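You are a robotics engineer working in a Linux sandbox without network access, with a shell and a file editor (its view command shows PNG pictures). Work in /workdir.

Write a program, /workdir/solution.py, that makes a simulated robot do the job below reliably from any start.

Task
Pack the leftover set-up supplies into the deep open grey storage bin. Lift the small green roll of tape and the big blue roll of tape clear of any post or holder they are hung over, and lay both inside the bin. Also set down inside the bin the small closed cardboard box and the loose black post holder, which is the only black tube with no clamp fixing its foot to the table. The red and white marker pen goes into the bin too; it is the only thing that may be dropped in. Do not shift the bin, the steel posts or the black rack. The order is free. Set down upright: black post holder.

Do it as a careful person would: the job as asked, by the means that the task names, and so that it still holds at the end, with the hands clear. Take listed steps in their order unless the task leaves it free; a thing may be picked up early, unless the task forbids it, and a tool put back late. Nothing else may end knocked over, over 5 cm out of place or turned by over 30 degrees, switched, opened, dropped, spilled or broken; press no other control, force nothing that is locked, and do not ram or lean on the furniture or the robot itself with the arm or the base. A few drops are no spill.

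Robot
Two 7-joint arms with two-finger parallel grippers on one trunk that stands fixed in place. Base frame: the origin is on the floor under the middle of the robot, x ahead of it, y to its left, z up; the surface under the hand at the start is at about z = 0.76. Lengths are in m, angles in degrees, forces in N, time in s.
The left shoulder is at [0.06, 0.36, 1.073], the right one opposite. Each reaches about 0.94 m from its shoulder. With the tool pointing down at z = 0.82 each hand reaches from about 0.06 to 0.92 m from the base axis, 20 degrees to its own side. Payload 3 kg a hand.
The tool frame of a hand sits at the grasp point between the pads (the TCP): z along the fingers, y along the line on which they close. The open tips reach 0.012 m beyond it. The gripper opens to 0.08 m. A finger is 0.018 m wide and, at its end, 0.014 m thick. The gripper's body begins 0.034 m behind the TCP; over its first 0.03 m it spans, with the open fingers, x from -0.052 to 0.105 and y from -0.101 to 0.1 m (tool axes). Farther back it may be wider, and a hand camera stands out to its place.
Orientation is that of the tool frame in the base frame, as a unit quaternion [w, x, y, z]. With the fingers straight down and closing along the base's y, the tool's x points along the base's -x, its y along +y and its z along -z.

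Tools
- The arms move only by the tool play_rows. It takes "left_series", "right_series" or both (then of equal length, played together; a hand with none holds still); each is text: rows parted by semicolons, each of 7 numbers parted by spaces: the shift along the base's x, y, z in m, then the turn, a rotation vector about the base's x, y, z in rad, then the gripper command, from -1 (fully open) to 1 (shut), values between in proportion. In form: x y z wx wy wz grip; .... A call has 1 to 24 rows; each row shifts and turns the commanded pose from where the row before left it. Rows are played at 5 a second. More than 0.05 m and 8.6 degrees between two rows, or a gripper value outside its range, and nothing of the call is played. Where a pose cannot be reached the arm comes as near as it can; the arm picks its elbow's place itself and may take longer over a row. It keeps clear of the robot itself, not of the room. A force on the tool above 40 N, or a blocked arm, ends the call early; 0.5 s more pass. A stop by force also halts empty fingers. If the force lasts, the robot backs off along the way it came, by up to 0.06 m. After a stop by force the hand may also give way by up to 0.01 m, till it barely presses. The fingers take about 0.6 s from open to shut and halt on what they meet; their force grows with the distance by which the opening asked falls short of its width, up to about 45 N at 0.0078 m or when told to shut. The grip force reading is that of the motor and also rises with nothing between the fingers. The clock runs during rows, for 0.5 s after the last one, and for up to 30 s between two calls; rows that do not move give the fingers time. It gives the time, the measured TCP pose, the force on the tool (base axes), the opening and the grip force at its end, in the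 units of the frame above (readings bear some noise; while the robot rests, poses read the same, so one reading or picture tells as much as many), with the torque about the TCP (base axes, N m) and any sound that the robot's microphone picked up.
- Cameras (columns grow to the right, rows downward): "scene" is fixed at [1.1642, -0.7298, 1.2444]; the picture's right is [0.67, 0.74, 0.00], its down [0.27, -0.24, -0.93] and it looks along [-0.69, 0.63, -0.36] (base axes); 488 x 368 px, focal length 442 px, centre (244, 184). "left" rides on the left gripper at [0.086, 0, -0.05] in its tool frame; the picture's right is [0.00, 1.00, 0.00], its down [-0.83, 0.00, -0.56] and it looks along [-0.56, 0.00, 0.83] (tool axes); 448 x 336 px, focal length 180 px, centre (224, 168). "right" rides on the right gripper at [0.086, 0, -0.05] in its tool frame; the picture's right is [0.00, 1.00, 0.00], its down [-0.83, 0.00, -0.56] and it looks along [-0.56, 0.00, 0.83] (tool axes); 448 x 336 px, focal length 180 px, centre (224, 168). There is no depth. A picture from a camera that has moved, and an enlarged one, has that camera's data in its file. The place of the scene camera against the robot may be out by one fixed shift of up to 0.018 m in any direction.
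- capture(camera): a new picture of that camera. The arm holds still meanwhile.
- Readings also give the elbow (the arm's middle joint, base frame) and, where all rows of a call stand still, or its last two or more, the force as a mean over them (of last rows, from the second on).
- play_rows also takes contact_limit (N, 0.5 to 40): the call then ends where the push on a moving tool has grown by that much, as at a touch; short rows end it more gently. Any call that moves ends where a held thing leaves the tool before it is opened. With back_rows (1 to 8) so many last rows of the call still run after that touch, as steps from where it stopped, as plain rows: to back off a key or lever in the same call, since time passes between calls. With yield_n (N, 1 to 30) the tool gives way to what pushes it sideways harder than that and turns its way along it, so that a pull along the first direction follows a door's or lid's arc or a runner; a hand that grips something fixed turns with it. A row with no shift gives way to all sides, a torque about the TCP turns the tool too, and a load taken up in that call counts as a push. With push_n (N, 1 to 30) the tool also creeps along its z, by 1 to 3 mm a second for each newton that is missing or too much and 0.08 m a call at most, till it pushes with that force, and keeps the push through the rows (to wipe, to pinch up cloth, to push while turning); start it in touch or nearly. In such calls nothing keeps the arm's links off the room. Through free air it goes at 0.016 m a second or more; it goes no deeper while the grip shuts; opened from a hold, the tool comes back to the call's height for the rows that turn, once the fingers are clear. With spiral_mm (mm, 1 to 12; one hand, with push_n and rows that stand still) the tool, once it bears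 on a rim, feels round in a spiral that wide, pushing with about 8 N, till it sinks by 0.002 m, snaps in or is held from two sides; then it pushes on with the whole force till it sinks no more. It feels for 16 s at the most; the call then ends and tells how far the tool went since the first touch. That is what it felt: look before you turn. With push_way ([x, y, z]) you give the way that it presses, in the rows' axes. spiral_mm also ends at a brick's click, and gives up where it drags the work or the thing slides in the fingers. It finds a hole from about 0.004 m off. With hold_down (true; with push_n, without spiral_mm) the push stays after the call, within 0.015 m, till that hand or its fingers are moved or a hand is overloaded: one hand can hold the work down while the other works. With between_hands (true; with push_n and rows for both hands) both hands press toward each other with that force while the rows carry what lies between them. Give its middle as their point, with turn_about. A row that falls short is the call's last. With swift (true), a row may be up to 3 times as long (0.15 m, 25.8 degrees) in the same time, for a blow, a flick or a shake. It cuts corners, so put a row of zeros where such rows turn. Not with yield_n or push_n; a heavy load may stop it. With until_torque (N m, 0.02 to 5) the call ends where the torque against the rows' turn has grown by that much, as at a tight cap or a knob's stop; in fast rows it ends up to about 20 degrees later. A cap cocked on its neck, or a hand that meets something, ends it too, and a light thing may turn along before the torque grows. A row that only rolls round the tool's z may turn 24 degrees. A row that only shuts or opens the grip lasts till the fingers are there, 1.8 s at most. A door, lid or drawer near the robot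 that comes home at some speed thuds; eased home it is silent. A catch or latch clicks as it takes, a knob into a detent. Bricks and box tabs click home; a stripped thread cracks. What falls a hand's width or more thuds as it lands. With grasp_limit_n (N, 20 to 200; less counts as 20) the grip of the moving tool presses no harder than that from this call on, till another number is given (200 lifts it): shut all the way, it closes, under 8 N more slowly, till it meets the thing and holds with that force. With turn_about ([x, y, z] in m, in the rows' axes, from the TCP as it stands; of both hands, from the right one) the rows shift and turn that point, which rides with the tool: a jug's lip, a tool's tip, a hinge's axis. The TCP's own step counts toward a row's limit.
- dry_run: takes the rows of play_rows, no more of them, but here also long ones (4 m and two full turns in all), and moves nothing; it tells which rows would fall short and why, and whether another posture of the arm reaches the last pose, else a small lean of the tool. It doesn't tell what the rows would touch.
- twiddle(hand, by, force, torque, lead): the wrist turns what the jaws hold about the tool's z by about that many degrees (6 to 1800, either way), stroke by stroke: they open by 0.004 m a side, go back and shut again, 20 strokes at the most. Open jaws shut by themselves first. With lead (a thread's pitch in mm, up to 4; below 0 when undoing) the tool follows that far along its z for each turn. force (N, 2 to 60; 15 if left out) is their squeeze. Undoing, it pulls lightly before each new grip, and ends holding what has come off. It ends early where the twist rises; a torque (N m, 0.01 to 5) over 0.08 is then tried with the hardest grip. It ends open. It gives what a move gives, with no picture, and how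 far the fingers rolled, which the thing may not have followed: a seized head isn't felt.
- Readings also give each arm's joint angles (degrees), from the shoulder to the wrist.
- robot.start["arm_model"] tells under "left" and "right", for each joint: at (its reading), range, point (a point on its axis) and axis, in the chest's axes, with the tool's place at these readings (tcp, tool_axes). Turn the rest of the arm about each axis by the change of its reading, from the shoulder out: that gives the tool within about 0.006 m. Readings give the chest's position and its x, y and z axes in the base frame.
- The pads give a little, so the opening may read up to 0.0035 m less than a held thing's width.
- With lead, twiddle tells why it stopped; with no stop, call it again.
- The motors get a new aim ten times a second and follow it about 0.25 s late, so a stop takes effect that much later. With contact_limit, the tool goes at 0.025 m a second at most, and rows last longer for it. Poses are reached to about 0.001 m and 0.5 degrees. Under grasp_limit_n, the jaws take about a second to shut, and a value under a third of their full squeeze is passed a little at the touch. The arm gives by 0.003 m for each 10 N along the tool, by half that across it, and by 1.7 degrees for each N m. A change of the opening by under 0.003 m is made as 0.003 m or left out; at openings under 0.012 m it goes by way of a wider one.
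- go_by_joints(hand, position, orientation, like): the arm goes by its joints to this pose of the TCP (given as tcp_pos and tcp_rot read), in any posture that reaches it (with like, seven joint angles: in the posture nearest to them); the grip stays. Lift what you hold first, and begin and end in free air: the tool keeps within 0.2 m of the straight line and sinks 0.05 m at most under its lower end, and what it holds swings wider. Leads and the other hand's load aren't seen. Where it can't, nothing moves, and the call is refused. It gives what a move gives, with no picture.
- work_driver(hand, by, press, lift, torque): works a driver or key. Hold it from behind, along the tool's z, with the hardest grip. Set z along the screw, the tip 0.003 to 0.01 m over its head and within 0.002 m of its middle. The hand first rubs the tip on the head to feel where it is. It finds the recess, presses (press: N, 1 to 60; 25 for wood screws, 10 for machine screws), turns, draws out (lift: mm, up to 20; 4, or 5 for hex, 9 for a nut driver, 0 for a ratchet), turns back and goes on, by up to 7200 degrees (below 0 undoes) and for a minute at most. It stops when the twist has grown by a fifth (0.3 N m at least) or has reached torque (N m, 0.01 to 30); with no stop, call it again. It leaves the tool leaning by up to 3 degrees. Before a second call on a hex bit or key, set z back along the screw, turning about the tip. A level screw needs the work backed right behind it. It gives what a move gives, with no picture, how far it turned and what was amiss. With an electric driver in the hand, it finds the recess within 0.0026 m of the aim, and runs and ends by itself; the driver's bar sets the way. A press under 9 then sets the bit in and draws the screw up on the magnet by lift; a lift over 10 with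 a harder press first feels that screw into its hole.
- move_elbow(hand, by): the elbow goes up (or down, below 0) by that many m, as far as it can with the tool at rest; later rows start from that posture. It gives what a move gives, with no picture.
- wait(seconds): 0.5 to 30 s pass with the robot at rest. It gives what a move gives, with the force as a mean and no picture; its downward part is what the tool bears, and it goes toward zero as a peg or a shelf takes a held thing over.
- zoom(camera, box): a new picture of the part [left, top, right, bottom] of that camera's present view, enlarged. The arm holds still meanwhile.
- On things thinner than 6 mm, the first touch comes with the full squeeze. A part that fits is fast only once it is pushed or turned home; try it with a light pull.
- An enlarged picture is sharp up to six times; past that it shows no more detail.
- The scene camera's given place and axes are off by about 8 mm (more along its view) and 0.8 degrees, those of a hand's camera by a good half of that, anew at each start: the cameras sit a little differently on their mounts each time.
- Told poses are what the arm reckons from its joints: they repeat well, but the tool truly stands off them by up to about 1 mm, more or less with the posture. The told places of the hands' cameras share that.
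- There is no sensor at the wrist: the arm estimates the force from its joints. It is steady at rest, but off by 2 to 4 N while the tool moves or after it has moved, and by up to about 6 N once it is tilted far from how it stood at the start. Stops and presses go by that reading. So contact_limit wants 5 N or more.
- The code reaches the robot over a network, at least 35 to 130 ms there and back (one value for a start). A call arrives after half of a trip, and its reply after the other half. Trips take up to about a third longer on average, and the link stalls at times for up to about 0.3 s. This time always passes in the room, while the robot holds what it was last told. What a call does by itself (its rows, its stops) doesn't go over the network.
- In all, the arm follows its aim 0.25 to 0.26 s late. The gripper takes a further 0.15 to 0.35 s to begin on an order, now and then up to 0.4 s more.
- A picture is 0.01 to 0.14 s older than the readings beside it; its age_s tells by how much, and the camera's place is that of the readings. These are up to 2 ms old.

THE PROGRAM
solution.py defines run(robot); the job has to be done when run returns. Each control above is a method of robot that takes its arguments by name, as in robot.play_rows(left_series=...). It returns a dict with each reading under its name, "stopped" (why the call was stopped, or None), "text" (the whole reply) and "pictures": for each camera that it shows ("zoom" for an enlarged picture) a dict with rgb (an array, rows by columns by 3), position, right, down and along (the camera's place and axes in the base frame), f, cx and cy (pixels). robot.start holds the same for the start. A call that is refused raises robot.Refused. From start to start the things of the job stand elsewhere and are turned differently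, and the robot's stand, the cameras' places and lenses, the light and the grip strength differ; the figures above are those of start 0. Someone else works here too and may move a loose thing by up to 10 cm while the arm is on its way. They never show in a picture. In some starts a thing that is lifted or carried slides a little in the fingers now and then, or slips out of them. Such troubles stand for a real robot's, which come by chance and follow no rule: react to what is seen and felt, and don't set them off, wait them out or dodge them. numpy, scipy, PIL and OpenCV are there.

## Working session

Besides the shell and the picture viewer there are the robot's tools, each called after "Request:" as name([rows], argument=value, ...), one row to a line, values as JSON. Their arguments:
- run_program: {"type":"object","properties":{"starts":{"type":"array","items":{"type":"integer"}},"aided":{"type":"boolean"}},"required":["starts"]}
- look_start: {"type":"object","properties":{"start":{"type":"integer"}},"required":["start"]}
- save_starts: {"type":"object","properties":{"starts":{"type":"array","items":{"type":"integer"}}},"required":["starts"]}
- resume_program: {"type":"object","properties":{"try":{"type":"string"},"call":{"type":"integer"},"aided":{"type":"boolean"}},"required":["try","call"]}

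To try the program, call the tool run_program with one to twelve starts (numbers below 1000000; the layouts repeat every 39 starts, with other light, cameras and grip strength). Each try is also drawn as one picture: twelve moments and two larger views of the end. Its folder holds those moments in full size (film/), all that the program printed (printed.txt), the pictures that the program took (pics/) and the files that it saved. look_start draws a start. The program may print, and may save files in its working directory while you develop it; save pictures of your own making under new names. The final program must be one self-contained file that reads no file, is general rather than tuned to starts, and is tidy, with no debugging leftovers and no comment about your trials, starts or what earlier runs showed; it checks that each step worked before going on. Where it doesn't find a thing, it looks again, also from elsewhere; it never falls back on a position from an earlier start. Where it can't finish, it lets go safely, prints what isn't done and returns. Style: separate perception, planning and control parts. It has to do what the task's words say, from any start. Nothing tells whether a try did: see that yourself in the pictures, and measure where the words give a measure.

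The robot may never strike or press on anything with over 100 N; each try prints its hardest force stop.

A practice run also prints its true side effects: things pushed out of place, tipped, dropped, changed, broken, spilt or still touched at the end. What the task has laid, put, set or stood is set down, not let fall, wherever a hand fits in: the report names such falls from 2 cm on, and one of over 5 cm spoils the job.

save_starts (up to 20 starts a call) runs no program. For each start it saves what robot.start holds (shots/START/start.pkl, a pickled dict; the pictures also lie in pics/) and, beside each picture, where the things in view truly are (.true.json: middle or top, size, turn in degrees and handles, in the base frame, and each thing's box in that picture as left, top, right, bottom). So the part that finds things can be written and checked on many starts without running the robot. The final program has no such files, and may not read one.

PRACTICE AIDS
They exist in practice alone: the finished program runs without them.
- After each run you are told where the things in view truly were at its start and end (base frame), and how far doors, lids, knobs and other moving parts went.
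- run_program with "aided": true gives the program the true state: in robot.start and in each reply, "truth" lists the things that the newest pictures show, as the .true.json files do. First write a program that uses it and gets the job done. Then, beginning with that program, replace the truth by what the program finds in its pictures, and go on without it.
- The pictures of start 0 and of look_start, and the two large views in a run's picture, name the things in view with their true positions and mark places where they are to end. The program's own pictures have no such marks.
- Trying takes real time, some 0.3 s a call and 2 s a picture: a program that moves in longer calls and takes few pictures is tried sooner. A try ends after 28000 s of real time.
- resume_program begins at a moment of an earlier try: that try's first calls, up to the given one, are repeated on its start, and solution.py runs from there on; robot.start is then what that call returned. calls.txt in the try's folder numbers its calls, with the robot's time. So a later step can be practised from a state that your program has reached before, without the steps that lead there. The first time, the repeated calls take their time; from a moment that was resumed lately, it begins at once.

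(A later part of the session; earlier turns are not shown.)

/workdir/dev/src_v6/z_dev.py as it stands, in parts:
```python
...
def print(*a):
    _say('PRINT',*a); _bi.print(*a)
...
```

```bash
cd /workdir; cp dev/final_v6.py solution.py; sed -n 1,215p dev/src/g_plan.py
```

```text
# ======================================================================================
# Planning: room on the table, grips and places
# ======================================================================================

OPEN = 0.08
RELEASE = 0.009
DRAG_GAP = 0.016
CRUISE = 0.23
ABOVE_ALL = 0.14
CAMERA_AT = np.array([0.086, 0, -0.05])
UNPROVEN_COST = 8
STACKING_COST = 12
REGRIP_COST = 25


class Terrain:
    """Heights within reach of a level origin, in its axes, on a grid of 1 mm."""

    def __init__(self, origin, things, clutter=None, without=None, reach=0.45):
        self.origin, self.reach, self.grown = origin, reach, {}
        axis = np.arange(-round(reach * 1000), round(reach * 1000)) / 1000
        self.heights = np.zeros((len(axis), len(axis)), np.float32)
        if clutter is not None:
            self.heights.flat = clutter.heights()[cell_of(carry(origin, vec(*grid(axis, axis, 0))))]
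        skins = {shape: carry(inverse(origin) @ pose, shape.skin) for shape, pose in things}
        for skin in skins.values():
            footprint = cv2.convexHull(np.int32(np.rint((skin[:, 1::-1] + reach) * 1000)))
            cv2.fillConvexPoly(self.heights, footprint, 0)
            cv2.polylines(self.heights, [footprint], True, 0, 12)
        skins.pop(without, None)
        for skin in skins.values():
            skin = skin[np.abs(skin[:, :2]).max(1) < axis[-1]]
            np.maximum.at(self.heights.ravel(), self.index(skin + reach), np.float32(skin[:, 2]))
        self.heights[self.heights > BIN_FLOOR + 0.001] += 0.0015

    def index(self, points):
        return np.rint(points[..., :2] * 1000).astype(np.int32) @ np.int32([len(self.heights), 1])

    def depths(self, points, spots, margin):
        """How far under the surface each of a body's points lies, with the body over each spot."""
        if margin not in self.grown:
            self.grown[margin] = cv2.dilate(self.heights, disc(margin, 0.001)).ravel()
        cells = self.index(spots + self.reach)[:, None] + self.index(points)
        return self.grown[margin].take(cells, mode="clip") - np.float32(points[:, 2])

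    def lowest(self, points, spots, margin):
        """For each spot, how low a body made of these points can be brought straight down over it."""
        return self.depths(points, spots, margin).max(1)

    def blocks(self, tool, gap, margin):
        """The share of the hand that cannot come straight down with it to this pose."""
        points = carry(inverse(self.origin) @ tool, hand_points(round(gap, 3)))
        return np.mean(self.depths(points, np.zeros((1, 2)), margin) > -0.0005)

    def room(self, spots, height=0.0):
        """Distance from each spot to the nearest thing that is higher than this."""
        return ndimage.distance_transform_edt(self.heights <= height).take(self.index(spots + self.reach)) / 1000


class Surround:
    """What stands around a thing. The clutter's heights are only an upper bound, so reaching a little
    way into them is dear, but not ruled out."""

    def __init__(self, scene, shape):
        self.shape, self.pose = shape, scene.poses[shape]
        origin = frame(self.pose[:3, 3] * (1, 1, 0))
        self.suspected = Terrain(origin, scene.things(), scene.clutter, shape)
        self.known = Terrain(origin, scene.things(), without=shape)
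        self.itself = Terrain(origin, [(shape, self.pose)])

    def crowding(self, tool, gap):
        """Cost of bringing the hand straight down to this pose."""
        blocked = np.array([self.suspected.blocks(tool, gap, margin) for margin in (0.004, 0.007, 0.012, 0.02)])
        if blocked[0] > 0.15 or self.known.blocks(tool, gap, 0.002):
            return np.inf
        return (UNPROVEN_COST + 30 * blocked[0]) * (blocked[0] > 0) + 0.6 * np.count_nonzero(blocked)

    def rubbing(self, shifts):
        """Cost of sliding the thing over the table by each of these shifts."""
        body = carry(frame(self.pose[:3, 3] * UP, self.pose[:3, :3]), self.shape.probes)
        known, suspected = (np.max([terrain.depths(body, part * shifts, 0.002) for part in (0.3, 0.6, 1)], 0) > 0.003
                            for terrain in (self.known, self.suspected))
        return np.where(known.any(1), np.inf, 3 * suspected.any(1) + 200 * suspected.mean(1))


def opening_for(width):
    return min(width + 0.02, OPEN)


def grips(shape, pose):
    """Tool poses that hold a thing, each with the width between the pads and a cost."""
    level = shape.level(pose)

    def around(direction, position, rotation):
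        return frame(pose[:3, 3], level.T @ turned(heading(direction))) @ frame(position, rotation)

    if shape is GREEN:
        yaw, tilt, roll = grid(np.arange(0, 360, 7.5), [16, 20, 8, 24, 0, 32], [0, -4, 4, -8, 8])
        return around(level[2], (0, 0, 0.01), aim(yaw, tilt, roll)), 0.062, ((tilt - 12) / 16) ** 2 + np.abs(roll) / 2
    if shape is BLUE:
        yaw, side, tilt = grid(np.arange(0, 360, 15), [-1, 1], [14, 22, 4])
        position = turned(yaw)[..., 1] * 0.047 * side[:, None] + 0.012 * UP
        return around(level[2], position, aim(yaw, tilt)), 0.018, np.abs(tilt - 14) / 40
    if shape is MARKER:
        yaw, along, tilt, roll = grid([0, 180], [0, -0.015, 0.015, -0.03, 0.03], [0, 12, 25, 35], [0, -10, 10])
        position = vec(along, 0, 0.005 + tilt / 1e4 * (tilt < 30) + np.abs(roll) / 3300)
        cost = np.abs(along) / 0.02 + tilt / 20 + np.abs(roll) / 6
        return around(pose[:3, 2], position, aim(yaw, tilt, roll)), 0.0166, cost
    if shape is BOX:
        corners = BOX.corners @ (level @ pose[:3, :3]).T
        edge = max((corners[4] - corners[0], corners[2] - corners[0]), key=lambda e: norm(e[:2]))
        half = (corners @ turned(heading(edge))).max(0)
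        yaw, along, tilt = grid([0, 90, 180, 270], [0, -0.012, 0.012, -0.024, 0.024], [14, 4, 22, 32, 42])
        width = 2 * np.where(yaw % 180, half[0], half[1])
        position = turned(yaw)[..., 0] * along[:, None] + (half[2] - 0.006) * UP
        cost = np.where(width < 0.07, np.abs(along) / 0.03 + np.abs(tilt - 14) / 20, np.inf)
        return around(edge, position, aim(yaw, tilt)), width, cost
    if pose[2, 2] < 0.8:
        return fallen_holder_grips(pose)
    yaw, tilt, height = grid([0, 180, 90, 270, -15, 15, 165, 195], [12, 5, 20, 26], [0.016, 0.021, 0.026])
    over_knob = yaw % 180 == 90
    cost = np.abs(wrap(yaw, 90)) / 30 + np.abs(tilt - 12) / 30 + (height - 0.016) / 0.005
    return pose @ frame(vec(0.007 * over_knob, 0, height), aim(yaw, tilt)), np.where(over_knob, 0.039, 0.0244), cost


def fallen_holder_grips(pose):
    """Grips across the tube, and from end to end. Only those that lean towards its top can stand it up."""
    flat = frame(pose[:3, 3], HOLDER.level(pose, lying=True).T @ turned(heading(pose[:3, 2])))
    yaw, lean, along, above = grid([0, 180], [78, 65, 52, 44, 36, 20, 5, -12, -27, -40],
                                   [-0.016, -0.005, 0.005, 0.015, 0.026], [0.003, 0.007])
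    tools = flat @ frame(vec(along, 0, above), aim(yaw, np.where(yaw == 0, lean, -lean)))
    stands = (lean > 33) & (carry(inverse(pose) @ tools, hand_points(OPEN)[::3])[..., 2].min(1) > -0.028)

    def meets_knob(spins):
        knob = carry(frame(rotation=turned(spins)), KNOB.corners()).reshape(-1, 3)
        x, y, z = np.moveaxis(carry(inverse(tools) @ pose, knob), -1, 0)
        return ((np.abs(x) < 0.01) & (np.abs(y) > 0.012) & (z < 0.013)).any(1)

    costs = np.where(stands, (78 - lean) / 40, 10) + slant(tools[:, :3, 2]) / 40 + above / 0.004
    costs += 1.5 * meets_knob(np.arange(0, 360, 20)) + 14 * meets_knob(np.array([-15, 0, 15]))
    yaw, tilt, aside = grid([-90, 90], [0, 15, 30, 45, 55, -12, -22, -30], [0, -0.005, 0.005])
    by_ends = flat @ frame(vec(0, aside, 0.004), aim(yaw, tilt))
    costs = np.r_[costs, 15 + np.abs(tilt) / 20 + np.abs(aside) / 0.005]
    return np.r_[tools, by_ends], np.repeat([0.0244, 0.07], [len(tools), len(by_ends)]), costs


def turning_grips(shape, pose):
    """Grips askew across a rod that lies: closing the fingers turns it into line with them."""
    skew, yaw, tilt = grid([-55, -40, -25, 25, 40, 55], [0, 180], [0, 12, 25, 35, 45])
    tools = frame(pose[:3, 3] + 0.008 * UP, aim(heading(pose[:3, 2]) + yaw + skew, tilt))
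    skew = np.radians(np.abs(skew))
    return tools, 2 * shape.parts[0].radius / np.cos(skew) + 0.02 * np.tan(skew), 3 * skew + tilt / 30


@dataclass
class Pick:
    cost: float = np.inf
    hand: str = None
    tool: np.ndarray = None
    width: float = 0.0
    cramped: bool = True


@dataclass
class Look:
    cost: float = np.inf
    hand: str = None
    tools: list = ()


@dataclass
class Drag:
    cost: float = np.inf
    hand: str = None
    tool: np.ndarray = None
    shift: np.ndarray = None


@dataclass
class Place:
    """Where the tool lets go, where the thing comes to rest, how wide the fingers open,
    and from where on the tool has to feel its way down."""
    cost: float = np.inf
    tool: np.ndarray = None
    rest: np.ndarray = None
    opening: float = OPEN
    over: np.ndarray = None


def cheapest(*options):
    return min(options, key=lambda option: option.cost)


class Placing:
    """Ways to set down a thing that is held as it is, with the tool at the given pose.
    hardship gives a cost for tool poses."""

    LEANS = {HOLDER: ([0], [0]), BOX: ([-6, 0, 6], [-16, -8, 0, 8, 16]), MARKER: ([-12, 0, 12], [0]),
             BLUE: ([-8, 0, 8, 16], [-18, -9, 0, 9, 18]), GREEN: ([-8, 0, 8, 16], [-27, -18, -9, 0, 9, 18, 27])}

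    def __init__(self, shape, pose, tool, width, terrain, hardship, lying=False):
        self.shape, self.held, self.terrain, self.hardship = shape, inverse(tool) @ pose, terrain, hardship
        self.level = angles_of(frame(rotation=shape.level(pose, lying) @ tool[:3, :3])) * (0, 1, 1)
        self.standing = shape is HOLDER and not lying
        under_knob = self.standing and inverse(self.held)[2, 3] < 0.008
        self.opening = OPEN if under_knob else min(width + RELEASE, OPEN)
        self.hand = hand_points(round(self.opening, 3)) - self.held[:3, 3]
        self.body = shape.probes @ self.held[:3, :3].T

    def in_bin(self):
        """The hand fits into the bin only lengthwise; the pen is let go across it."""
        if not -25 < self.level[1] < 60 or abs(self.level[2]) > 45:
            return Place()
```

```bash
cd /workdir; grep -n "def drift" -A22 dev/src/e_scene.py; grep -n "def hand_points" -B2 -A28 dev/src/*.py | cut -d- -f2- | head -60; cat > solution.py <<'E'
def run(robot):
    print(robot.start["text"])
    r = robot.wait(seconds=1)
    print(r["text"])
E
```

```text
91:    def drift(self, shape, view):
92-        """The small shift with which one view shows a thing; None if it does not show it in its place."""
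93-        found = self.confirm(shape, [view])
94-        shift = (found.pose - self.poses[shape])[:3, 3] * (1, 1, 0)
95-        return shift if found.match >= GOOD_MATCH[shape] and norm(shift) <= 0.005 else None
96-
97-    def seek(self, shape, views, around):
98-        """The best sighting near a point: at rest on the table, or else aslant or on top of something."""
99-        finder, near = self.finder(views, shape, wary=True), WORK_AREA & (norm(CELLS - around[:2]) < 0.22)
100-        found = finder.search(shape, near & ~self.taken(shape), shape.rests)
101-        if shape is BIN:
102-            return found
103-        raised = [(shifted(pose, rise * UP), period) for rise in (0.004, 0.016, 0.03) for pose, period in shape.rests]
104-        fits = [finder.best_fit(shape, finder.guesses(shape, lie, near, 3), 2 * LOOSE)
105-                for lie in raised if found.match < 1]
106-        ranked = sorted([found, *fits], key=lambda fit: -fit.match)
107-        guesses = [finder.hunt(shape, fit.pose, 2 * LOOSE) for fit in ranked[:4]]
108-        if shape is HOLDER:
109-            found, guesses = finder.spin(found.pose, ON_TOP), [finder.spin(guess.pose, LOOSE) for guess in guesses]
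110-        return preferred(found, clearest(*guesses))
111-
112-    def find(self, shape, views, around):
113-        """The best sighting of a thing, where it was or else near a point."""
192-
193-@cache
dev/src/b_shapes.py:194:def hand_points(gap):
195-    """Points on the hand in its tool axes: fingers, body, camera with its bracket, and wrist."""
196-    near, waist = gap / 2, slab([-0.024, 0.024], [-0.102, 0.102], -0.044)
197-    knuckle = slab([-0.0105, 0.0105], [near, near + 0.026], -0.024)
198-    finger = np.vstack([prism(slab([-0.009, 0.009], [near, near + 0.014], 0.012), knuckle), knuckle - 0.01 * UP])
199-    camera_x, camera_z = [0.097, 0.1105, 0.078, 0.091], [-0.0495, -0.0685, -0.063, -0.082]
200-    return np.vstack([
201-        finger, finger * (1, -1, 1),
202-        prism(slab([-0.021, 0.021], [-0.096, 0.096], -0.034), waist),
203-        prism(waist, slab([-0.033, 0.033], [-0.102, 0.102], -0.11)),
204-        prism(slab([-0.052, -0.03], [-0.017, 0.017], -0.046), slab([-0.052, -0.03], [-0.017, 0.017], -0.084)),
205-        prism(slab([-0.04, 0.04], [-0.09, 0], -0.1), slab([-0.04, 0.04], [-0.09, 0], -0.14))[::2],
206-        prism(vec(camera_x, -0.013, camera_z), vec(camera_x, 0.013, camera_z)),
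207-        *[np.linspace((0.03, y, -0.0895), (0.083, y, -0.068), 30) for y in (-0.005, 0.005)],
208-        *[circle(0.045 if z > -0.18 else 0.06, z, 0.007)[:, 0] for z in np.arange(-0.1, -0.27, -0.015)]])
```

Request:
resume_program(try="034_start1023", call=255)

```text
start 1023: the program ran to its end; ended at 444 s after 1 calls; force stops 1, the hardest at 40 N; side effects: none; picture: runs/036_start1023/film.png
truly, at the start (base frame, m): masking tape middle [0.62, 0.133, 0.772], turned -90.0 degrees; parts bin top [0.521, -0.064, 0.764], turned -7.0 degrees; short screw box middle [0.638, -0.42, 0.785], turned -88.0 degrees; insulating tape middle [0.76, 0.335, 0.784], turned -90.0 degrees; tall post holder middle [0.615, 0.15, 0.795], turned -90.0 degrees; marker pen middle [0.542, 0.381, 0.769], turned -148.0 degrees; parts bin middle [0.521, -0.064, 0.822], turned -7.0 degrees; upper mirror knob middle [0.767, 0.118, 0.862], turned to 0.0 degrees (shut 0.0, open 120.0); lower mirror knob middle [0.791, 0.142, 0.828], turned to 0.0 degrees (shut 0.0, open 120.0); beam shutter middle [0.81, -0.342, 0.865], slid to 0.0 (shut 0.0, open 0.025); short optical post middle [0.76, 0.29, 0.791], turned -90.0 degrees; long optical post middle [0.76, 0.329, 0.803], turned -90.0 degrees; hex key middle [0.735, -0.19, 0.762], turned -90.0 degrees; filter wheel middle [0.834, -0.268, 0.845], turned to 0.0 degrees (shut 0.0, open 270.0); waveplate lever middle [0.814, -0.079, 0.854], turned to -0.0 degrees (shut 0.0, open 46.0); post rack middle [0.76, 0.27, 0.773], turned -90.0 degrees
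truly, at the end (base frame, m): masking tape middle [0.517, -0.025, 0.776], turned -7.0 degrees; parts bin top [0.521, -0.064, 0.764], turned -7.0 degrees; short screw box middle [0.534, -0.125, 0.789], turned -8.0 degrees; insulating tape middle [0.517, -0.025, 0.773], turned 156.0 degrees; tall post holder middle [0.469, -0.119, 0.799], turned 6.0 degrees; marker pen middle [0.542, 0.381, 0.769], turned -148.0 degrees; parts bin middle [0.521, -0.064, 0.822], turned -7.0 degrees; long optical post middle [0.76, 0.329, 0.803], turned -90.0 degrees; short optical post middle [0.76, 0.29, 0.791], turned -90.0 degrees; thumbscrew middle [0.612, 0.614, 0.775], turned -90.0 degrees; post rack middle [0.76, 0.27, 0.773], turned -90.0 degrees; thumbscrew middle [0.588, 0.637, 0.775], turned -90.0 degrees; screw tray middle [0.6, 0.65, 0.771], turned -90.0 degrees; thumbscrew middle [0.612, 0.66, 0.775], turned -90.0 degrees; crystal jar middle [0.77, 0.56, 0.786], turned -90.0 degrees; lid middle [0.77, 0.56, 0.81], turned -90.0 degrees
truly, parts that move: upper mirror knob turns from 0 (shut) to 120 (open) degrees: 0 at the start, 0 to 0 on the way, 0 at the end; lower mirror knob turns from 0 (shut) to 120 (open) degrees: 0 at the start, 0 to 0 on the way, 0 at the end; beam shutter slides from 0 (shut) to 25 (open) mm: 0 at the start, 0 to 0 on the way, 0 at the end; filter wheel turns from 0 (shut) to 270 (open) degrees: 0 at the start, 0 to 0 on the way, 0 at the end; waveplate lever turns from 0 (shut) to 46 (open) degrees: -0 at the start, -0 to -0 on the way, -0 at the end; laser key switch turns from 0 (shut) to 90 (open) degrees: 0 at the start, 0 to 0 on the way, 0 at the end
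time_s: 442.9
left_tcp_pos: [0.5432, 0.3809, 0.775]
left_tcp_rot: [-0.105, -0.277, 0.955, -0.028]
left_force: [-1.0, -1.7, 1.9]
left_ft_torque: [0.0, -0.21, 0.12]
left_finger_gap: 0.0366
left_gripper_force: 0.0
left_joint angles: [-2.6, 26.6, -0.8, 130.9, 11.0, 34.1, 19.4]
left_elbow: [0.2749, 0.3711, 1.319]
right_tcp_pos: [0.3605, -0.2196, 1.3598]
right_tcp_rot: [0.0, 0.0, 1.0, 0.0]
right_force: [-0.6, -1.8, 1.8]
right_ft_torque: [0.11, -0.03, -0.01]
right_finger_gap: 0.08
right_gripper_force: 0.1
right_joint angles: [31.6, -33.1, -3.9, 107.2, -2.2, 105.9, 27.8]
right_elbow: [-0.0251, -0.4189, 1.3828]
left joints allow a turn about the tool's z of: [270.0, -130.0]
chest position: [0.0, -0.0001, 1.073]
chest axes: [[1.0, 0.0, 0.0001], [0.0, 1.0, 0.0], [-0.0001, 0.0, 1.0]]
stops so far: 1, the hardest at 40 N
time_s: 444.5
left_tcp_pos: [0.5432, 0.3809, 0.7747]
left_tcp_rot: [-0.105, -0.277, 0.955, -0.028]
left_force: [-1.0, -1.6, 1.5]
left_mean force: [-0.91, -1.71, 1.61]
left_ft_torque: [0.04, -0.26, 0.04]
left_finger_gap: 0.0366
left_gripper_force: 0.0
left_joint angles: [-2.6, 26.7, -0.8, 130.9, 11.0, 34.1, 19.4]
left_elbow: [0.2748, 0.371, 1.318]
right_tcp_pos: [0.3606, -0.2196, 1.3598]
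right_tcp_rot: [-0.001, 0.0, 1.0, 0.0]
right_force: [-0.6, -1.8, 1.8]
right_mean force: [-0.55, -1.78, 1.79]
right_ft_torque: [0.11, -0.03, 0.0]
right_finger_gap: 0.08
right_gripper_force: 0.2
right_joint angles: [31.6, -33.1, -3.9, 107.2, -2.2, 105.9, 27.8]
right_elbow: [-0.0251, -0.4189, 1.3828]
chest position: [0.0001, -0.0001, 1.073]
chest axes: [[1.0, 0.0, 0.0], [0.0, 1.0, 0.0], [0.0, 0.0, 1.0]]
stops so far: 1, the hardest at 40 N
```

```bash
cd /workdir; cp solution.py dev/stub.py; cp dev/final_v6.py solution.py; cmp solution.py runs/034_start1023/solution.py && echo same; head -183 runs/034_start1023/calls.txt | awk '{d=$2-p; p=$2; s=$4; if(s=="play_rows")s="R"; if(s=="go_by_joints")s="J"; if(s=="capture")s="c"; printf "%d:%s%.1f@%d ", $1, s, d, $2}'; echo; cat dev/src/z_dev.py
```

```text
same
1:J1.6@1 2:J2.0@3 3:J0.9@4 4:J1.7@6 5:J0.9@7 6:J0.8@7 7:J1.0@8 8:J1.0@9 9:c0.1@10 10:J1.9@11 11:c0.0@11 12:J2.5@14 13:c0.1@14 14:J2.8@17 15:c0.1@17 16:J2.1@19 17:c0.0@19 18:J2.3@21 19:c0.1@21 20:J2.0@23 21:J1.2@25 22:J1.4@26 23:J1.6@28 24:c0.0@28 25:J2.6@30 26:c0.1@30 27:J2.4@33 28:J1.6@34 29:c0.0@34 30:J1.4@36 31:J1.3@37 32:J1.2@38 33:J1.2@39 34:c0.1@40 35:J1.1@41 36:J1.1@42 37:J1.2@43 38:J1.1@44 39:c0.0@44 40:J28.9@73 41:J1.4@74 42:c0.0@74 43:J2.0@76 44:J2.0@78 45:c0.1@78 46:J1.9@80 47:J2.3@83 48:c0.1@83 49:J3.5@86 50:J2.2@88 51:J2.4@91 52:J1.7@93 53:J1.4@94 54:J1.6@96 55:c0.1@96 56:J1.7@97 57:J1.8@99 58:c0.1@99 59:J2.4@102 60:J2.7@104 61:c0.1@104 62:J7.0@111 63:J2.5@114 64:J2.1@116 65:R1.2@117 66:R4.4@122 67:c0.0@122 68:R2.2@124 69:c0.0@124 70:R1.0@125 71:R2.0@127 72:R1.0@128 73:R3.8@132 74:R1.7@133 75:R1.6@135 76:c0.1@135 77:J2.1@137 78:J1.2@138 79:J1.3@140 80:c0.0@140 81:R2.8@142 82:R1.6@144 83:R1.1@145 84:R1.8@147 85:R2.2@149 86:R1.1@150 87:J1.5@152 88:c0.0@152 89:J1.8@154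 90:J1.8@155 91:c0.1@155 92:J1.8@157 93:J2.1@159 94:c0.1@159 95:J3.8@163 96:J1.9@165 97:J1.8@167 98:J2.0@169 99:J1.6@171 100:J1.8@172 101:c0.0@172 102:J2.2@175 103:J2.8@177 104:c0.1@177 105:J2.1@180 106:J2.4@182 107:c0.1@182 108:J5.0@187 109:J2.3@189 110:J2.4@192 111:R1.2@193 112:J1.3@194 113:J1.4@196 114:J2.1@198 115:R2.1@200 116:R3.6@203 117:c0.0@203 118:R2.8@206 119:c0.1@206 120:R1.3@208 121:R1.6@209 122:R0.9@210 123:R3.8@214 124:R1.6@216 125:c0.0@216 126:J2.9@218 127:J2.0@220 128:c0.0@220 129:R2.8@223 130:R3.0@226 131:wait2.1@228 132:R1.2@230 133:R1.8@231 134:R2.2@234 135:R1.1@235 136:J1.2@236 137:c0.0@236 138:J2.0@238 139:J2.0@240 140:c0.1@240 141:J1.8@242 142:J2.3@244 143:c0.0@244 144:J4.5@249 145:J2.0@251 146:J1.9@252 147:J1.2@254 148:J1.7@255 149:J1.7@257 150:c0.1@257 151:J2.1@259 152:J2.1@261 153:c0.1@261 154:J2.0@263 155:J2.5@266 156:c0.0@266 157:J9.1@275 158:J2.4@277 159:J2.4@280 160:R1.7@282 161:J1.3@283 162:J2.1@285 163:J1.3@286 164:R1.3@288 165:R5.6@293 166:c0.0@293 167:R2.2@295 168:c0.1@295 169:R0.9@296 170:R1.6@298 171:R1.0@299 172:R3.7@303 173:R1.8@304 174:R1.5@306 175:c0.1@306 176:J2.6@309 177:J1.8@310 178:c0.1@311 179:R1.8@312 180:R3.4@316 181:R3.2@319 182:R1.1@320 183:R1.8@322 


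# ---- dev logging ----
import pickle as _pk, time as _tm, traceback as _tb, builtins as _bi
_NAMES={'parts bin':BIN,'masking tape':BLUE,'insulating tape':GREEN,'short screw box':BOX,'tall post holder':HOLDER,'marker pen':MARKER}
_Q1=[0]; _LOG=[]; _TRUE={}; _LINES=[]; _VIEWS=[]; _NOW=[0,0]
def _say(*a):
    _LINES.append('[%3d %3.0fs %3.0fc] '%(_NOW[1],_NOW[0],_tm.process_time())+' '.join(str(x) for x in a))
def print(*a):
    _say('PRINT',*a); _bi.print(*a)
class _Spy:
    def __init__(s,r): s.r=r; s.start=r.start; s.Refused=r.Refused
    def __getattr__(s,n):
        def call(**k):
            _NOW[1]+=1
            try: o=getattr(s.r,n)(**k)
            except s.Refused as e: _say('REFUSED',n,e); raise
            _NOW[0]=o.get('time_s',_NOW[0])
            for t in o.get('truth') or []:
                if 'centre' in t and t['name'] in _NAMES: _TRUE[_NAMES[t['name']].name]=t
            if o.get('right_joint angles'): _Q1[0]=max(_Q1[0],o['right_joint angles'][0])
            if o.get('stopped'): _say('STOP',n,o['stopped'][:110],o.get('left_force' if 'left_series' in k or k.get('hand')=='left' else 'right_force'))
            for w in ('leant','thud','sound'):
                if w in o.get('text',''): i=o['text'].index(w); _say('TEXT',o['text'][max(0,i-20):i+60].replace('\n',' '),o.get('right_joint angles'))
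            return o
        return call
def _r(x,n=1): return np.round(np.asarray(x,float),n).tolist()
def _err(shape,pose):
    t=_TRUE.get(shape.name)
    if t is None: return ''
    c=carry(pose,np.array([[0.0055,0,0] if shape is HOLDER else [0,0,0.0625] if shape is BIN else [0,0,0]]))[0]+TABLE
    y=wrap(heading(pose[:3,2 if shape is MARKER else 0])-t['yaw']-90*(shape is HOLDER),180 if shape is BOX else 360)
    return 'err %s %s tilt %.0f/%s'%(_r((c-t['centre'])*1000),'' if shape in(BLUE,GREEN) else 'yaw %.1f'%y,90-slant(pose[:3,2]) if shape is MARKER else slant(pose[:3,2]),t['tilt'])
def _wrap(owner,name,after):
    f=owner[name] if isinstance(owner,dict) else getattr(owner,name)
    def g(*a,**k):
        o=f(*a,**k); after(o,*a,**k); return o
    owner.__setitem__(name,g) if isinstance(owner,dict) else setattr(owner,name,g)
def _view(v,arm,reply=None):
    v.n=len(_VIEWS); _VIEWS.append(dict(hand=arm.hand,rgb=v.rgb.astype(np.uint8),told=v.told,f=v.focal,c=v.centre,tool=v.tool,gap=v.gap,truth=dict(_TRUE),call=_NOW[1]))
_wrap(Arm,'view',_view)
def _ev(kind,shape,views,**k): _LOG.append(dict(kind=kind,shape=shape.name,views=[v.n for v in views],poses={s.name:p for s,p in _JOB[0].scene.poses.items()},**k))
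_wrap(Finder,'search',lambda o,f,s,*a:_say('   search',s.name,'%.2f'%o.match,_r(o.pose[:3,3],3),_err(s,o.pose)))
_wrap(Scene,'seek',lambda o,sc,s,views,around:(_say('   SEEK',s.name,[v.n for v in views],'%.2f'%o.match,_r(o.pose[:3,3],3),_err(s,o.pose)),_ev('seek',s,views,found=o.pose,match=o.match,around=around)))
_wrap(Scene,'confirm',lambda o,sc,s,views:(_say('   confirm',s.name,[v.n for v in views],'%.2f'%o.match,_err(s,o.pose)),_ev('confirm',s,views,found=o.pose,match=o.match)))
_M=[0,0]
_wrap(Finder,'hunt',lambda o,*a:_M.__setitem__(slice(0,2),[o.match,_M[0]]))
_wrap(Scene,'settle',lambda o,sc,s,views,*a:(_say('SETTLED',s.name,[v.n for v in views],'%.2f'%_M[0],_r((inverse(sc.poses[BIN])@sc.poses[s])[:3,3],3),_err(s,sc.poses[s]),'doubts',[d.name for d in sc.doubts]),_ev('settled',s,views)))
_G=globals()
def _ih(o,s,v,held):
    if o is None: _say('   in_hand',s.name,v.n,'NONE %.2f/%.2f'%(_M[1],_M[0]),'gap',v.gap)
    else: _say('   in_hand',s.name,v.n,'%.2f/%.2f'%(_M[1],_M[0]),'moved',_r((o-held)[:3,3]*1000),_r(np.degrees(twist_to(o,held)[3:]),0),'gap',v.gap,_err(s,v.tool@o))
    _ev('in_hand',s,[v],held=held,found=o,match=_M[0])
_wrap(_G,'in_hand',_ih)
_wrap(Planner,'pick',lambda o,p,s:(_say('PICK',s.name,o.hand,'%.1f'%o.cost,'cramped' if o.cramped else '',*(() if o.hand is None else (_r(o.tool[:3,3],3),_r(angles_of(o.tool),0)))),_ev('pick',s,[],clutter=p.scene.clutter.heights().astype(np.float16))))
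_wrap(Planner,'turn',lambda o,p,s:_say('TURN',s.name,o.hand,'%.1f'%o.cost,o.cramped,*(() if o.hand is None else (_r(o.tool[:3,3],3),_r(angles_of(o.tool),0)))))
_wrap(Planner,'drag',lambda o,p,s:_say('DRAG',s.name,o.hand,'%.1f'%o.cost,*(() if o.hand is None else (_r(o.tool[:3,3],3),_r(angles_of(o.tool),0),_r(o.shift,3)))))
_sd=Job.set_down
def _set_down(job,load,choose,lying=False):
    def ch(*P):
        o=choose(*P); B=inverse(job.scene.poses[BIN])
        _say('PLACE'+' lying'*lying+' table'*isinstance(choose,partial),load.shape.name,'%.1f'%o.cost,*(() if o.tool is None else ('tool',_r((B@o.tool)[:3,3],3),_r(angles_of(B@o.tool),0),'rest',_r((B@o.rest)[:3,3],3),'fall %.0f'%(1000*(o.tool@load.held-o.rest)[2,3]),'over %.0f'%(1000*(o.over-o.tool)[2,3]))))
        _ev('place',load.shape,[],held=load.held,tool=load.arm.pose,gap=load.arm.gap,hand=load.arm.hand,place=o.tool)
        return o
    return _sd(job,load,ch,lying)
Job.set_down=_set_down
def _feel(o,arm,goal,*a):
    if not o: _say('   TOUCH off',_r((arm.pose-goal)[:3,3]*1000),'F',arm.reading[arm.hand+'_force'],'gap',arm.gap)
_wrap(Arm,'feel',_feel)
_wrap(Arm,'shut',lambda o,arm,f:_say('   shut',arm.gap,arm.reading[arm.hand+'_gripper_force']))
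_JOB=[]
def run(robot):
    _JOB.append(Job(_Spy(robot)))
    try: _JOB[0].run()
    except Exception: _say(_tb.format_exc()); _bi.print('CRASH',_tb.format_exc()[-400:])
    _say('end q1max',_Q1[0])
    open('log.txt','w').write('\n'.join(_LINES)+'\n')
    _pk.dump(dict(views=_VIEWS,events=_LOG,mount={h:a.mounting for h,a in _JOB[0].arms.items()},start={k:v for k,v in robot.start.items() if k not in('pictures','truth')}),open('log.pkl','wb'))
```

```bash
cd /workdir; cat > solution.py <<'E'
def run(robot):
    print("\n".join(l for l in robot.start["text"].split("\n") if not l.startswith(("chest", "left"))))
E
```

```text
(no output)
```

Request:
resume_program(try="034_start1023", call=130)

```text
start 1023: the program ran to its end; ended at 227 s after 0 calls; force stops 0; side effects: deck holder is still touched; picture: runs/037_start1023/film.png
truly, at the start (base frame, m): masking tape middle [0.62, 0.133, 0.772], turned -90.0 degrees; parts bin top [0.521, -0.064, 0.764], turned -7.0 degrees; short screw box middle [0.638, -0.42, 0.785], turned -88.0 degrees; insulating tape middle [0.76, 0.335, 0.784], turned -90.0 degrees; tall post holder middle [0.615, 0.15, 0.795], turned -90.0 degrees; marker pen middle [0.542, 0.381, 0.769], turned -148.0 degrees; parts bin middle [0.521, -0.064, 0.822], turned -7.0 degrees; upper mirror knob middle [0.767, 0.118, 0.862], turned to 0.0 degrees (shut 0.0, open 120.0); lower mirror knob middle [0.791, 0.142, 0.828], turned to 0.0 degrees (shut 0.0, open 120.0); beam shutter middle [0.81, -0.342, 0.865], slid to 0.0 (shut 0.0, open 0.025); short optical post middle [0.76, 0.29, 0.791], turned -90.0 degrees; long optical post middle [0.76, 0.329, 0.803], turned -90.0 degrees; hex key middle [0.735, -0.19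, 0.762], turned -90.0 degrees; filter wheel middle [0.834, -0.268, 0.845], turned to 0.0 degrees (shut 0.0, open 270.0); waveplate lever middle [0.814, -0.079, 0.854], turned to -0.0 degrees (shut 0.0, open 46.0); post rack middle [0.76, 0.27, 0.773], turned -90.0 degrees
truly, at the end (base frame, m): masking tape middle [0.62, 0.133, 0.772], turned -90.0 degrees; parts bin top [0.521, -0.064, 0.764], turned -7.0 degrees; short screw box middle [0.638, -0.42, 0.785], turned -88.0 degrees; insulating tape middle [0.517, -0.025, 0.773], turned 156.0 degrees; tall post holder middle [0.469, -0.119, 0.799], turned 6.0 degrees; marker pen middle [0.542, 0.381, 0.769], turned -148.0 degrees; parts bin middle [0.521, -0.064, 0.822], turned -7.0 degrees; hex key middle [0.735, -0.19, 0.762], turned -90.0 degrees; cured mirror middle [0.733, -0.05, 0.768], turned -98.0 degrees; waveplate lever middle [0.814, -0.079, 0.854], turned to -0.0 degrees (shut 0.0, open 46.0); upper mirror knob middle [0.767, 0.118, 0.862], turned to 0.0 degrees (shut 0.0, open 120.0); filter wheel middle [0.834, -0.268, 0.845], turned to 0.0 degrees (shut 0.0, open 270.0); beam shutter middle [0.81, -0.342, 0.865], slid to 0.0 (shut 0.0, open 0.025); lower mirror knob middle [0.791, 0.142, 0.828], turned to 0.0 degrees (shut 0.0, open 120.0)
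truly, parts that move: upper mirror knob turns from 0 (shut) to 120 (open) degrees: 0 at the start, 0 to 0 on the way, 0 at the end; lower mirror knob turns from 0 (shut) to 120 (open) degrees: 0 at the start, 0 to 0 on the way, 0 at the end; beam shutter slides from 0 (shut) to 25 (open) mm: 0 at the start, 0 to 0 on the way, 0 at the end; filter wheel turns from 0 (shut) to 270 (open) degrees: 0 at the start, 0 to 0 on the way, 0 at the end; waveplate lever turns from 0 (shut) to 46 (open) degrees: -0 at the start, -0 to -0 on the way, -0 at the end; laser key switch turns from 0 (shut) to 90 (open) degrees: 0 at the start, 0 to 0 on the way, 0 at the end
time_s: 226.7
right_tcp_pos: [0.3603, -0.2202, 1.36]
right_tcp_rot: [-0.001, 0.0, 1.0, 0.001]
right_force: [0.7, 1.3, 1.5]
right_ft_torque: [-0.24, 0.15, 0.0]
right_finger_gap: 0.08
right_gripper_force: 0.1
right_joint angles: [31.3, -33.2, -3.8, 107.2, -2.0, 105.9, 27.6]
right_elbow: [-0.0261, -0.4189, 1.3818]
stopped in row 11 (left hand): the force on the tool changed by as much as was asked; the commanded pose now lies on the row's line, as far along as the tool got
```

```bash
cd /workdir; cp dev/final_v6.py solution.py; cmp solution.py runs/034_start1023/solution.py && echo restored; sed -n 215,338p dev/src/g_plan.py
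```

```text
restored
            return Place()
        yaws = np.add.outer([0, 180], [-9, 0, 9]).ravel() + 90 * (self.shape is MARKER)
        spots = vec(*grid(np.arange(-0.056, 0.057, 0.004), np.arange(-0.096, 0.097, 0.004)))
        place = self.best(yaws, self.LEANS[self.shape], spots, self.slot)
        for step in (1.0, 0.5) if place.tool is not None else ():
            tool = inverse(self.terrain.origin) @ place.tool
            yaw, tilt, roll = angles_of(tool) - self.level
            leans = [np.unique(np.clip(lean + step * np.array([-4, 0, 4]), min(span), max(span)).round(1))
                     for lean, span in zip((tilt, roll), self.LEANS[self.shape])]
            spots = (tool @ self.held)[:2, 3].round(3) + 0.002 * step * vec(*grid(range(-3, 4), range(-3, 4)))
            place = cheapest(place, self.best(yaw + step * np.array([-4, 0, 4]), leans, spots, self.slot))
        return place

    def slot(self, spots, body):
        """The tapes lie one within the other at the back, so that holder and box have the front."""
        across, along = np.abs(spots[:, 0]), spots[:, 1]
        if self.shape is HOLDER:
            beside = np.where(spots[:, 0] > 0, across + body[:, 0].min(), across - body[:, 0].max())
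            return np.abs(beside - 0.03) / 0.003 + np.abs(along + 0.07) / 0.01
        if self.shape is BOX:
            return np.abs(across - 0.02) / 0.02 + np.abs(along + 0.06) / 0.03
        if self.shape is MARKER:
            return across / 0.03 + np.abs(along - 0.042) / 0.01
        return np.maximum(across - 0.009, 0) / 0.0015 + np.maximum(0.033 - along, 0) / 0.003

    def on_table(self):
        """A roomy place on the table."""
        spots = vec(*grid(np.arange(-0.12, 0.13, 0.02), np.arange(-0.32, 0.33, 0.02)))
        room = self.terrain.room(spots)
        costs = 8 * ramp(room, 0.13, 0.03) + norm(spots) / 0.2
        return self.best(np.arange(0, 360, 20), ([0], [0]), spots[room > 0.03], lambda *_: costs[room > 0.03])

    def best(self, yaws, leans, spots, wish):
        """The best place with one of these yaws and leans of the hand, on one of these spots."""
        options = [option for yaw in yaws for option in self.options(yaw, leans, spots, wish)]
        tools, rests, costs = map(np.concatenate, zip(*options))
        possible = np.isfinite(costs)
        if not possible.any():
            return Place()
        tools, rests = self.terrain.origin @ tools[possible], self.terrain.origin @ rests[possible]
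        costs = costs[possible] + self.hardship(tools)
        best = costs.argmin()
        return cheapest(Place(), Place(costs[best], tools[best], rests[best], self.opening, self.over(tools[best])))

    def over(self, tool):
        """The pose above this one down to which hand and thing have room to spare."""
        points = carry(inverse(self.terrain.origin) @ tool, np.vstack([self.hand, self.body]) + self.held[:3, 3])
        return shifted(tool, UP * (max(self.terrain.lowest(points, np.zeros((1, 2)), 0.008)[0], 0) + 0.015))

    def options(self, yaw, leans, spots, wish):
        """Tool poses, resting poses and costs on the best spots, for each lean."""
        flat, lowest = aim(yaw, *self.level[1:]), self.terrain.lowest
        height, cost = self.resting(self.body @ flat.T, spots)
        cost = cost + wish(spots, self.body @ flat.T)
        best = np.argsort(cost)[:min(120, np.isfinite(cost).sum())]
        spots, height, cost = spots[best], height[best], cost[best]
        for tilt, roll in zip(*grid(*leans)):
            rotation = aim(*self.level + (yaw, tilt, roll))
            hand = self.hand @ rotation.T
            hand = hand[hand[:, 2] < 0.14]
            touch = lowest(self.body @ rotation.T, spots, 0.002)
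            stop = np.maximum(lowest(hand, spots, 0.002) + 0.001, touch)
            tight = ramp(lowest(hand, spots, 0.004) - stop, 0, 0.02)
            yield (frame(vec(*spots.T, stop) - rotation @ self.held[:3, 3], rotation),
                   frame(vec(*spots.T, height), flat @ self.held[:3, :3]),
                   cost + self.fall_cost(stop - height, stop - touch) + tight + (abs(tilt) + abs(roll)) / 40)

    def resting(self, body, spots):
        """Height of the thing's middle at rest on each spot, and a cost for lying on or close to others."""
        height, roomy = self.terrain.lowest(body, spots, 0.002), self.terrain.lowest(body, spots, 0.005)
        raised = height + body[:, 2].min() - BIN_FLOOR
        if self.shape is MARKER:
            return height, np.where(raised < 0.056, (roomy > height + 0.01) + raised / 0.03, np.inf)
        stacked = np.where((raised < 0.056) & (self.shape is not HOLDER), STACKING_COST + raised / 0.01, np.inf)
        return height, np.where(raised < 0.002, 1.5 * (roomy > height + 0.002), stacked)

    def fall_cost(self, sinking, drop):
        """sinking: how far the thing's middle comes down once let go; drop: how far before it touches."""
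        if self.shape is MARKER:
            return sinking / 0.03
        if self.standing:
            return np.where(drop < 0.002, 0, np.inf)
        cost = (np.maximum(sinking, 0) + drop) / 0.01 + np.maximum(sinking - 0.02, 0) / 0.004
        return np.where(sinking < 0.04, cost, np.inf)


class Planner:
    def __init__(self, scene, arms):
        self.scene, self.arms, self.failures = scene, arms, []

    def hardship(self, hand, tools):
        """Strain of the arm at these poses and above them, and a cost for repeating what has failed."""
        arm, above = self.arms[hand], at_height(tools, CRUISE)
        cost = arm.posture(np.stack([tools, above])).strain().max(0)
        steep = np.isfinite(cost) & (np.abs(angles_of(above)[:, 1:]).max(1) > STEEP)
        if steep.any():
            cost[steep] = np.maximum(cost[steep], arm.posture(arm.stopover(above[steep])).strain())
        differences = (np.abs((tools - failed) * (1, 1, 1, 40)).max((1, 2)) for failed in self.failures)
        return cost + sum(4 * (difference < 0.15) for difference in differences)

    def terrain(self, origin, without, reach=0.45):
        return Terrain(origin, self.scene.things(), self.scene.clutter, without, reach)

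    def in_bin(self, hand, shape, pose, tool, width, terrain=None):
        """Where in the bin a hand sets down a thing that it holds."""
        terrain = terrain or self.terrain(self.scene.poses[BIN], shape)
        return Placing(shape, pose, tool, width, terrain, partial(self.hardship, hand)).in_bin()

    def on_table(self, hand, shape, pose, tool, width, lying=False):
        """Where on the table's front part, to that hand's side, it sets the thing down for a new grip."""
        def hardship(tools):
            cost = self.hardship(hand, tools)
            return cost + self.standing_up(terrain, tools @ inverse(tool) @ pose) if lying else cost

        terrain = self.terrain(frame((self.scene.clutter.edge + 0.16, 0.25 * SIDE[hand], 0)), shape, 0.7)
        return Placing(shape, pose, tool, width, terrain, hardship, lying).on_table()

    def standing_up(self, terrain, poses):
        """For each pose of the lying holder, how hard it is to take it from towards its top."""
        tools = at_height(frame(poses[:, :3, 3], aim(heading(poses[:, :3, 2]), 55)), 0.018)
        costs = np.min([self.hardship(hand, tools) for hand in self.arms], 0)
        for index in np.flatnonzero(np.isfinite(costs)):
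            costs[index] += sum(6 * (terrain.blocks(tools[index], 0.05, margin) > 0) for margin in (0.007, 0.012, 0.02))
        return costs
```

```bash
cd /workdir; cat > solution.py <<'E'
def run(robot):
    print("\n".join(l for l in robot.start["text"].split("\n") if not l.startswith(("chest",))))
E
```

```text
(no output)
```

Request:
resume_program(try="034_start1023", call=183)

```text
start 1023: the program ran to its end; ended at 322 s after 0 calls; force stops 0; side effects: none; picture: runs/038_start1023/film.png
truly, at the start (base frame, m): masking tape middle [0.62, 0.133, 0.772], turned -90.0 degrees; parts bin top [0.521, -0.064, 0.764], turned -7.0 degrees; short screw box middle [0.638, -0.42, 0.785], turned -88.0 degrees; insulating tape middle [0.76, 0.335, 0.784], turned -90.0 degrees; tall post holder middle [0.615, 0.15, 0.795], turned -90.0 degrees; marker pen middle [0.542, 0.381, 0.769], turned -148.0 degrees; parts bin middle [0.521, -0.064, 0.822], turned -7.0 degrees; upper mirror knob middle [0.767, 0.118, 0.862], turned to 0.0 degrees (shut 0.0, open 120.0); lower mirror knob middle [0.791, 0.142, 0.828], turned to 0.0 degrees (shut 0.0, open 120.0); beam shutter middle [0.81, -0.342, 0.865], slid to 0.0 (shut 0.0, open 0.025); short optical post middle [0.76, 0.29, 0.791], turned -90.0 degrees; long optical post middle [0.76, 0.329, 0.803], turned -90.0 degrees; hex key middle [0.735, -0.19, 0.762], turned -90.0 degrees; filter wheel middle [0.834, -0.268, 0.845], turned to 0.0 degrees (shut 0.0, open 270.0); waveplate lever middle [0.814, -0.079, 0.854], turned to -0.0 degrees (shut 0.0, open 46.0); post rack middle [0.76, 0.27, 0.773], turned -90.0 degrees
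truly, at the end (base frame, m): masking tape middle [0.517, -0.025, 0.776], turned -7.0 degrees; short screw box middle [0.638, -0.42, 0.785], turned -88.0 degrees; insulating tape middle [0.517, -0.025, 0.773], turned 156.0 degrees; tall post holder middle [0.469, -0.119, 0.799], turned 6.0 degrees; marker pen middle [0.542, 0.381, 0.769], turned -148.0 degrees; parts bin middle [0.521, -0.064, 0.822], turned -7.0 degrees; cured mirror middle [0.733, -0.05, 0.768], turned -98.0 degrees; hex key middle [0.735, -0.19, 0.762], turned -90.0 degrees; waveplate lever middle [0.814, -0.079, 0.854], turned to -0.0 degrees (shut 0.0, open 46.0); upper mirror knob middle [0.767, 0.118, 0.862], turned to 0.0 degrees (shut 0.0, open 120.0); filter wheel middle [0.834, -0.268, 0.845], turned to 0.0 degrees (shut 0.0, open 270.0); beam shutter middle [0.81, -0.342, 0.865], slid to 0.0 (shut 0.0, open 0.025); post rack middle [0.76, 0.27, 0.773], turned -90.0 degrees; short optical post middle [0.76, 0.29, 0.791], turned -90.0 degrees
truly, parts that move: upper mirror knob turns from 0 (shut) to 120 (open) degrees: 0 at the start, 0 to 0 on the way, 0 at the end; lower mirror knob turns from 0 (shut) to 120 (open) degrees: 0 at the start, 0 to 0 on the way, 0 at the end; beam shutter slides from 0 (shut) to 25 (open) mm: 0 at the start, 0 to 0 on the way, 0 at the end; filter wheel turns from 0 (shut) to 270 (open) degrees: 0 at the start, 0 to 0 on the way, 0 at the end; waveplate lever turns from 0 (shut) to 46 (open) degrees: -0 at the start, -0 to -0 on the way, -0 at the end
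time_s: 322.3
left_tcp_pos: [0.4995, -0.0649, 0.8364]
left_tcp_rot: [-0.079, 0.198, 0.976, -0.039]
left_force: [0.3, -1.3, -1.0]
left_ft_torque: [-0.01, -0.04, -0.03]
left_finger_gap: 0.0246
left_gripper_force: 0.0
left_joint angles: [40.8, 32.2, 1.7, 108.7, 10.7, 45.2, 11.4]
left_elbow: [0.2389, 0.2031, 1.297]
right_tcp_pos: [0.36, -0.2201, 1.3598]
right_tcp_rot: [0.001, -0.001, 1.0, -0.001]
right_force: [1.7, 0.8, 1.4]
right_ft_torque: [-0.1, 0.24, -0.03]
right_finger_gap: 0.08
right_gripper_force: 0.1
right_joint angles: [31.5, -33.3, -3.7, 107.4, -2.3, 105.9, 27.7]
right_elbow: [-0.0271, -0.4189, 1.3818]
left joints allow a turn about the tool's z of: [260.0, -130.0]
```

```bash
cd /workdir; cp dev/final_v6.py solution.py; cmp solution.py runs/034_start1023/solution.py && echo restored
```

```text
restored
```

```bash
cd /workdir; cat > solution.py <<'E'
def run(robot):
    print("\n".join(l for l in robot.start["text"].split("\n") if not l.startswith(("chest", "left"))))
E
```

```text
(no output)
```

Request:
resume_program(try="034_start1023", call=225)

```text
start 1023: the program ran to its end; ended at 391 s after 0 calls; force stops 0; side effects: screw pack is still touched; picture: runs/039_start1023/film.png
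truly, at the start (base frame, m): masking tape middle [0.62, 0.133, 0.772], turned -90.0 degrees; parts bin top [0.521, -0.064, 0.764], turned -7.0 degrees; short screw box middle [0.638, -0.42, 0.785], turned -88.0 degrees; insulating tape middle [0.76, 0.335, 0.784], turned -90.0 degrees; tall post holder middle [0.615, 0.15, 0.795], turned -90.0 degrees; marker pen middle [0.542, 0.381, 0.769], turned -148.0 degrees; parts bin middle [0.521, -0.064, 0.822], turned -7.0 degrees; upper mirror knob middle [0.767, 0.118, 0.862], turned to 0.0 degrees (shut 0.0, open 120.0); lower mirror knob middle [0.791, 0.142, 0.828], turned to 0.0 degrees (shut 0.0, open 120.0); beam shutter middle [0.81, -0.342, 0.865], slid to 0.0 (shut 0.0, open 0.025); short optical post middle [0.76, 0.29, 0.791], turned -90.0 degrees; long optical post middle [0.76, 0.329, 0.803], turned -90.0 degrees; hex key middle [0.735, -0.19, 0.762], turned -90.0 degrees; filter wheel middle [0.834, -0.268, 0.845], turned to 0.0 degrees (shut 0.0, open 270.0); waveplate lever middle [0.814, -0.079, 0.854], turned to -0.0 degrees (shut 0.0, open 46.0); post rack middle [0.76, 0.27, 0.773], turned -90.0 degrees
truly, at the end (base frame, m): short screw box middle [0.535, -0.124, 0.797], turned -9.0 degrees; marker pen middle [0.542, 0.381, 0.769], turned -148.0 degrees; parts bin middle [0.521, -0.064, 0.822], turned -7.0 degrees; hex key middle [0.735, -0.19, 0.762], turned -90.0 degrees; cured mirror middle [0.733, -0.05, 0.768], turned -98.0 degrees; waveplate lever middle [0.814, -0.079, 0.854], turned to -0.0 degrees (shut 0.0, open 46.0); filter wheel middle [0.834, -0.268, 0.845], turned to 0.0 degrees (shut 0.0, open 270.0); upper mirror knob middle [0.767, 0.118, 0.862], turned to 0.0 degrees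 (shut 0.0, open 120.0); beam shutter middle [0.81, -0.342, 0.865], slid to 0.0 (shut 0.0, open 0.025)
truly, parts that move: upper mirror knob turns from 0 (shut) to 120 (open) degrees: 0 at the start, 0 to 0 on the way, 0 at the end; lower mirror knob turns from 0 (shut) to 120 (open) degrees: 0 at the start, 0 to 0 on the way, 0 at the end; beam shutter slides from 0 (shut) to 25 (open) mm: 0 at the start, 0 to 0 on the way, 0 at the end; filter wheel turns from 0 (shut) to 270 (open) degrees: 0 at the start, 0 to 0 on the way, 0 at the end; waveplate lever turns from 0 (shut) to 46 (open) degrees: -0 at the start, -0 to -0 on the way, -0 at the end; pump laser shutter slides from 0 (shut) to 40 (open) mm: 40 at the start, 40 to 40 on the way, 40 at the end
time_s: 390.8
right_tcp_pos: [0.5356, -0.121, 0.815]
right_tcp_rot: [0.087, 0.99, -0.069, 0.092]
right_force: [0.5, -2.1, -1.2]
right_ft_torque: [0.06, 0.18, -0.01]
right_finger_gap: 0.059
right_gripper_force: 21.2
right_joint angles: [39.0, 23.6, -10.9, 131.6, -25.1, 23.8, -120.1]
right_elbow: [0.226, -0.2459, 1.33]
right joints allow a turn about the tool's z of: [300.0, -100.0]
```

```bash
cd /workdir; cp dev/final_v6.py solution.py; cmp solution.py runs/034_start1023/solution.py && echo restored
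```

```text
restored
```

```bash
cd /workdir; cat > solution.py <<'E'
def run(robot):
    print("\n".join(l for l in robot.start["text"].split("\n") if not l.startswith(("chest",))))
E
```

```text
(no output)
```

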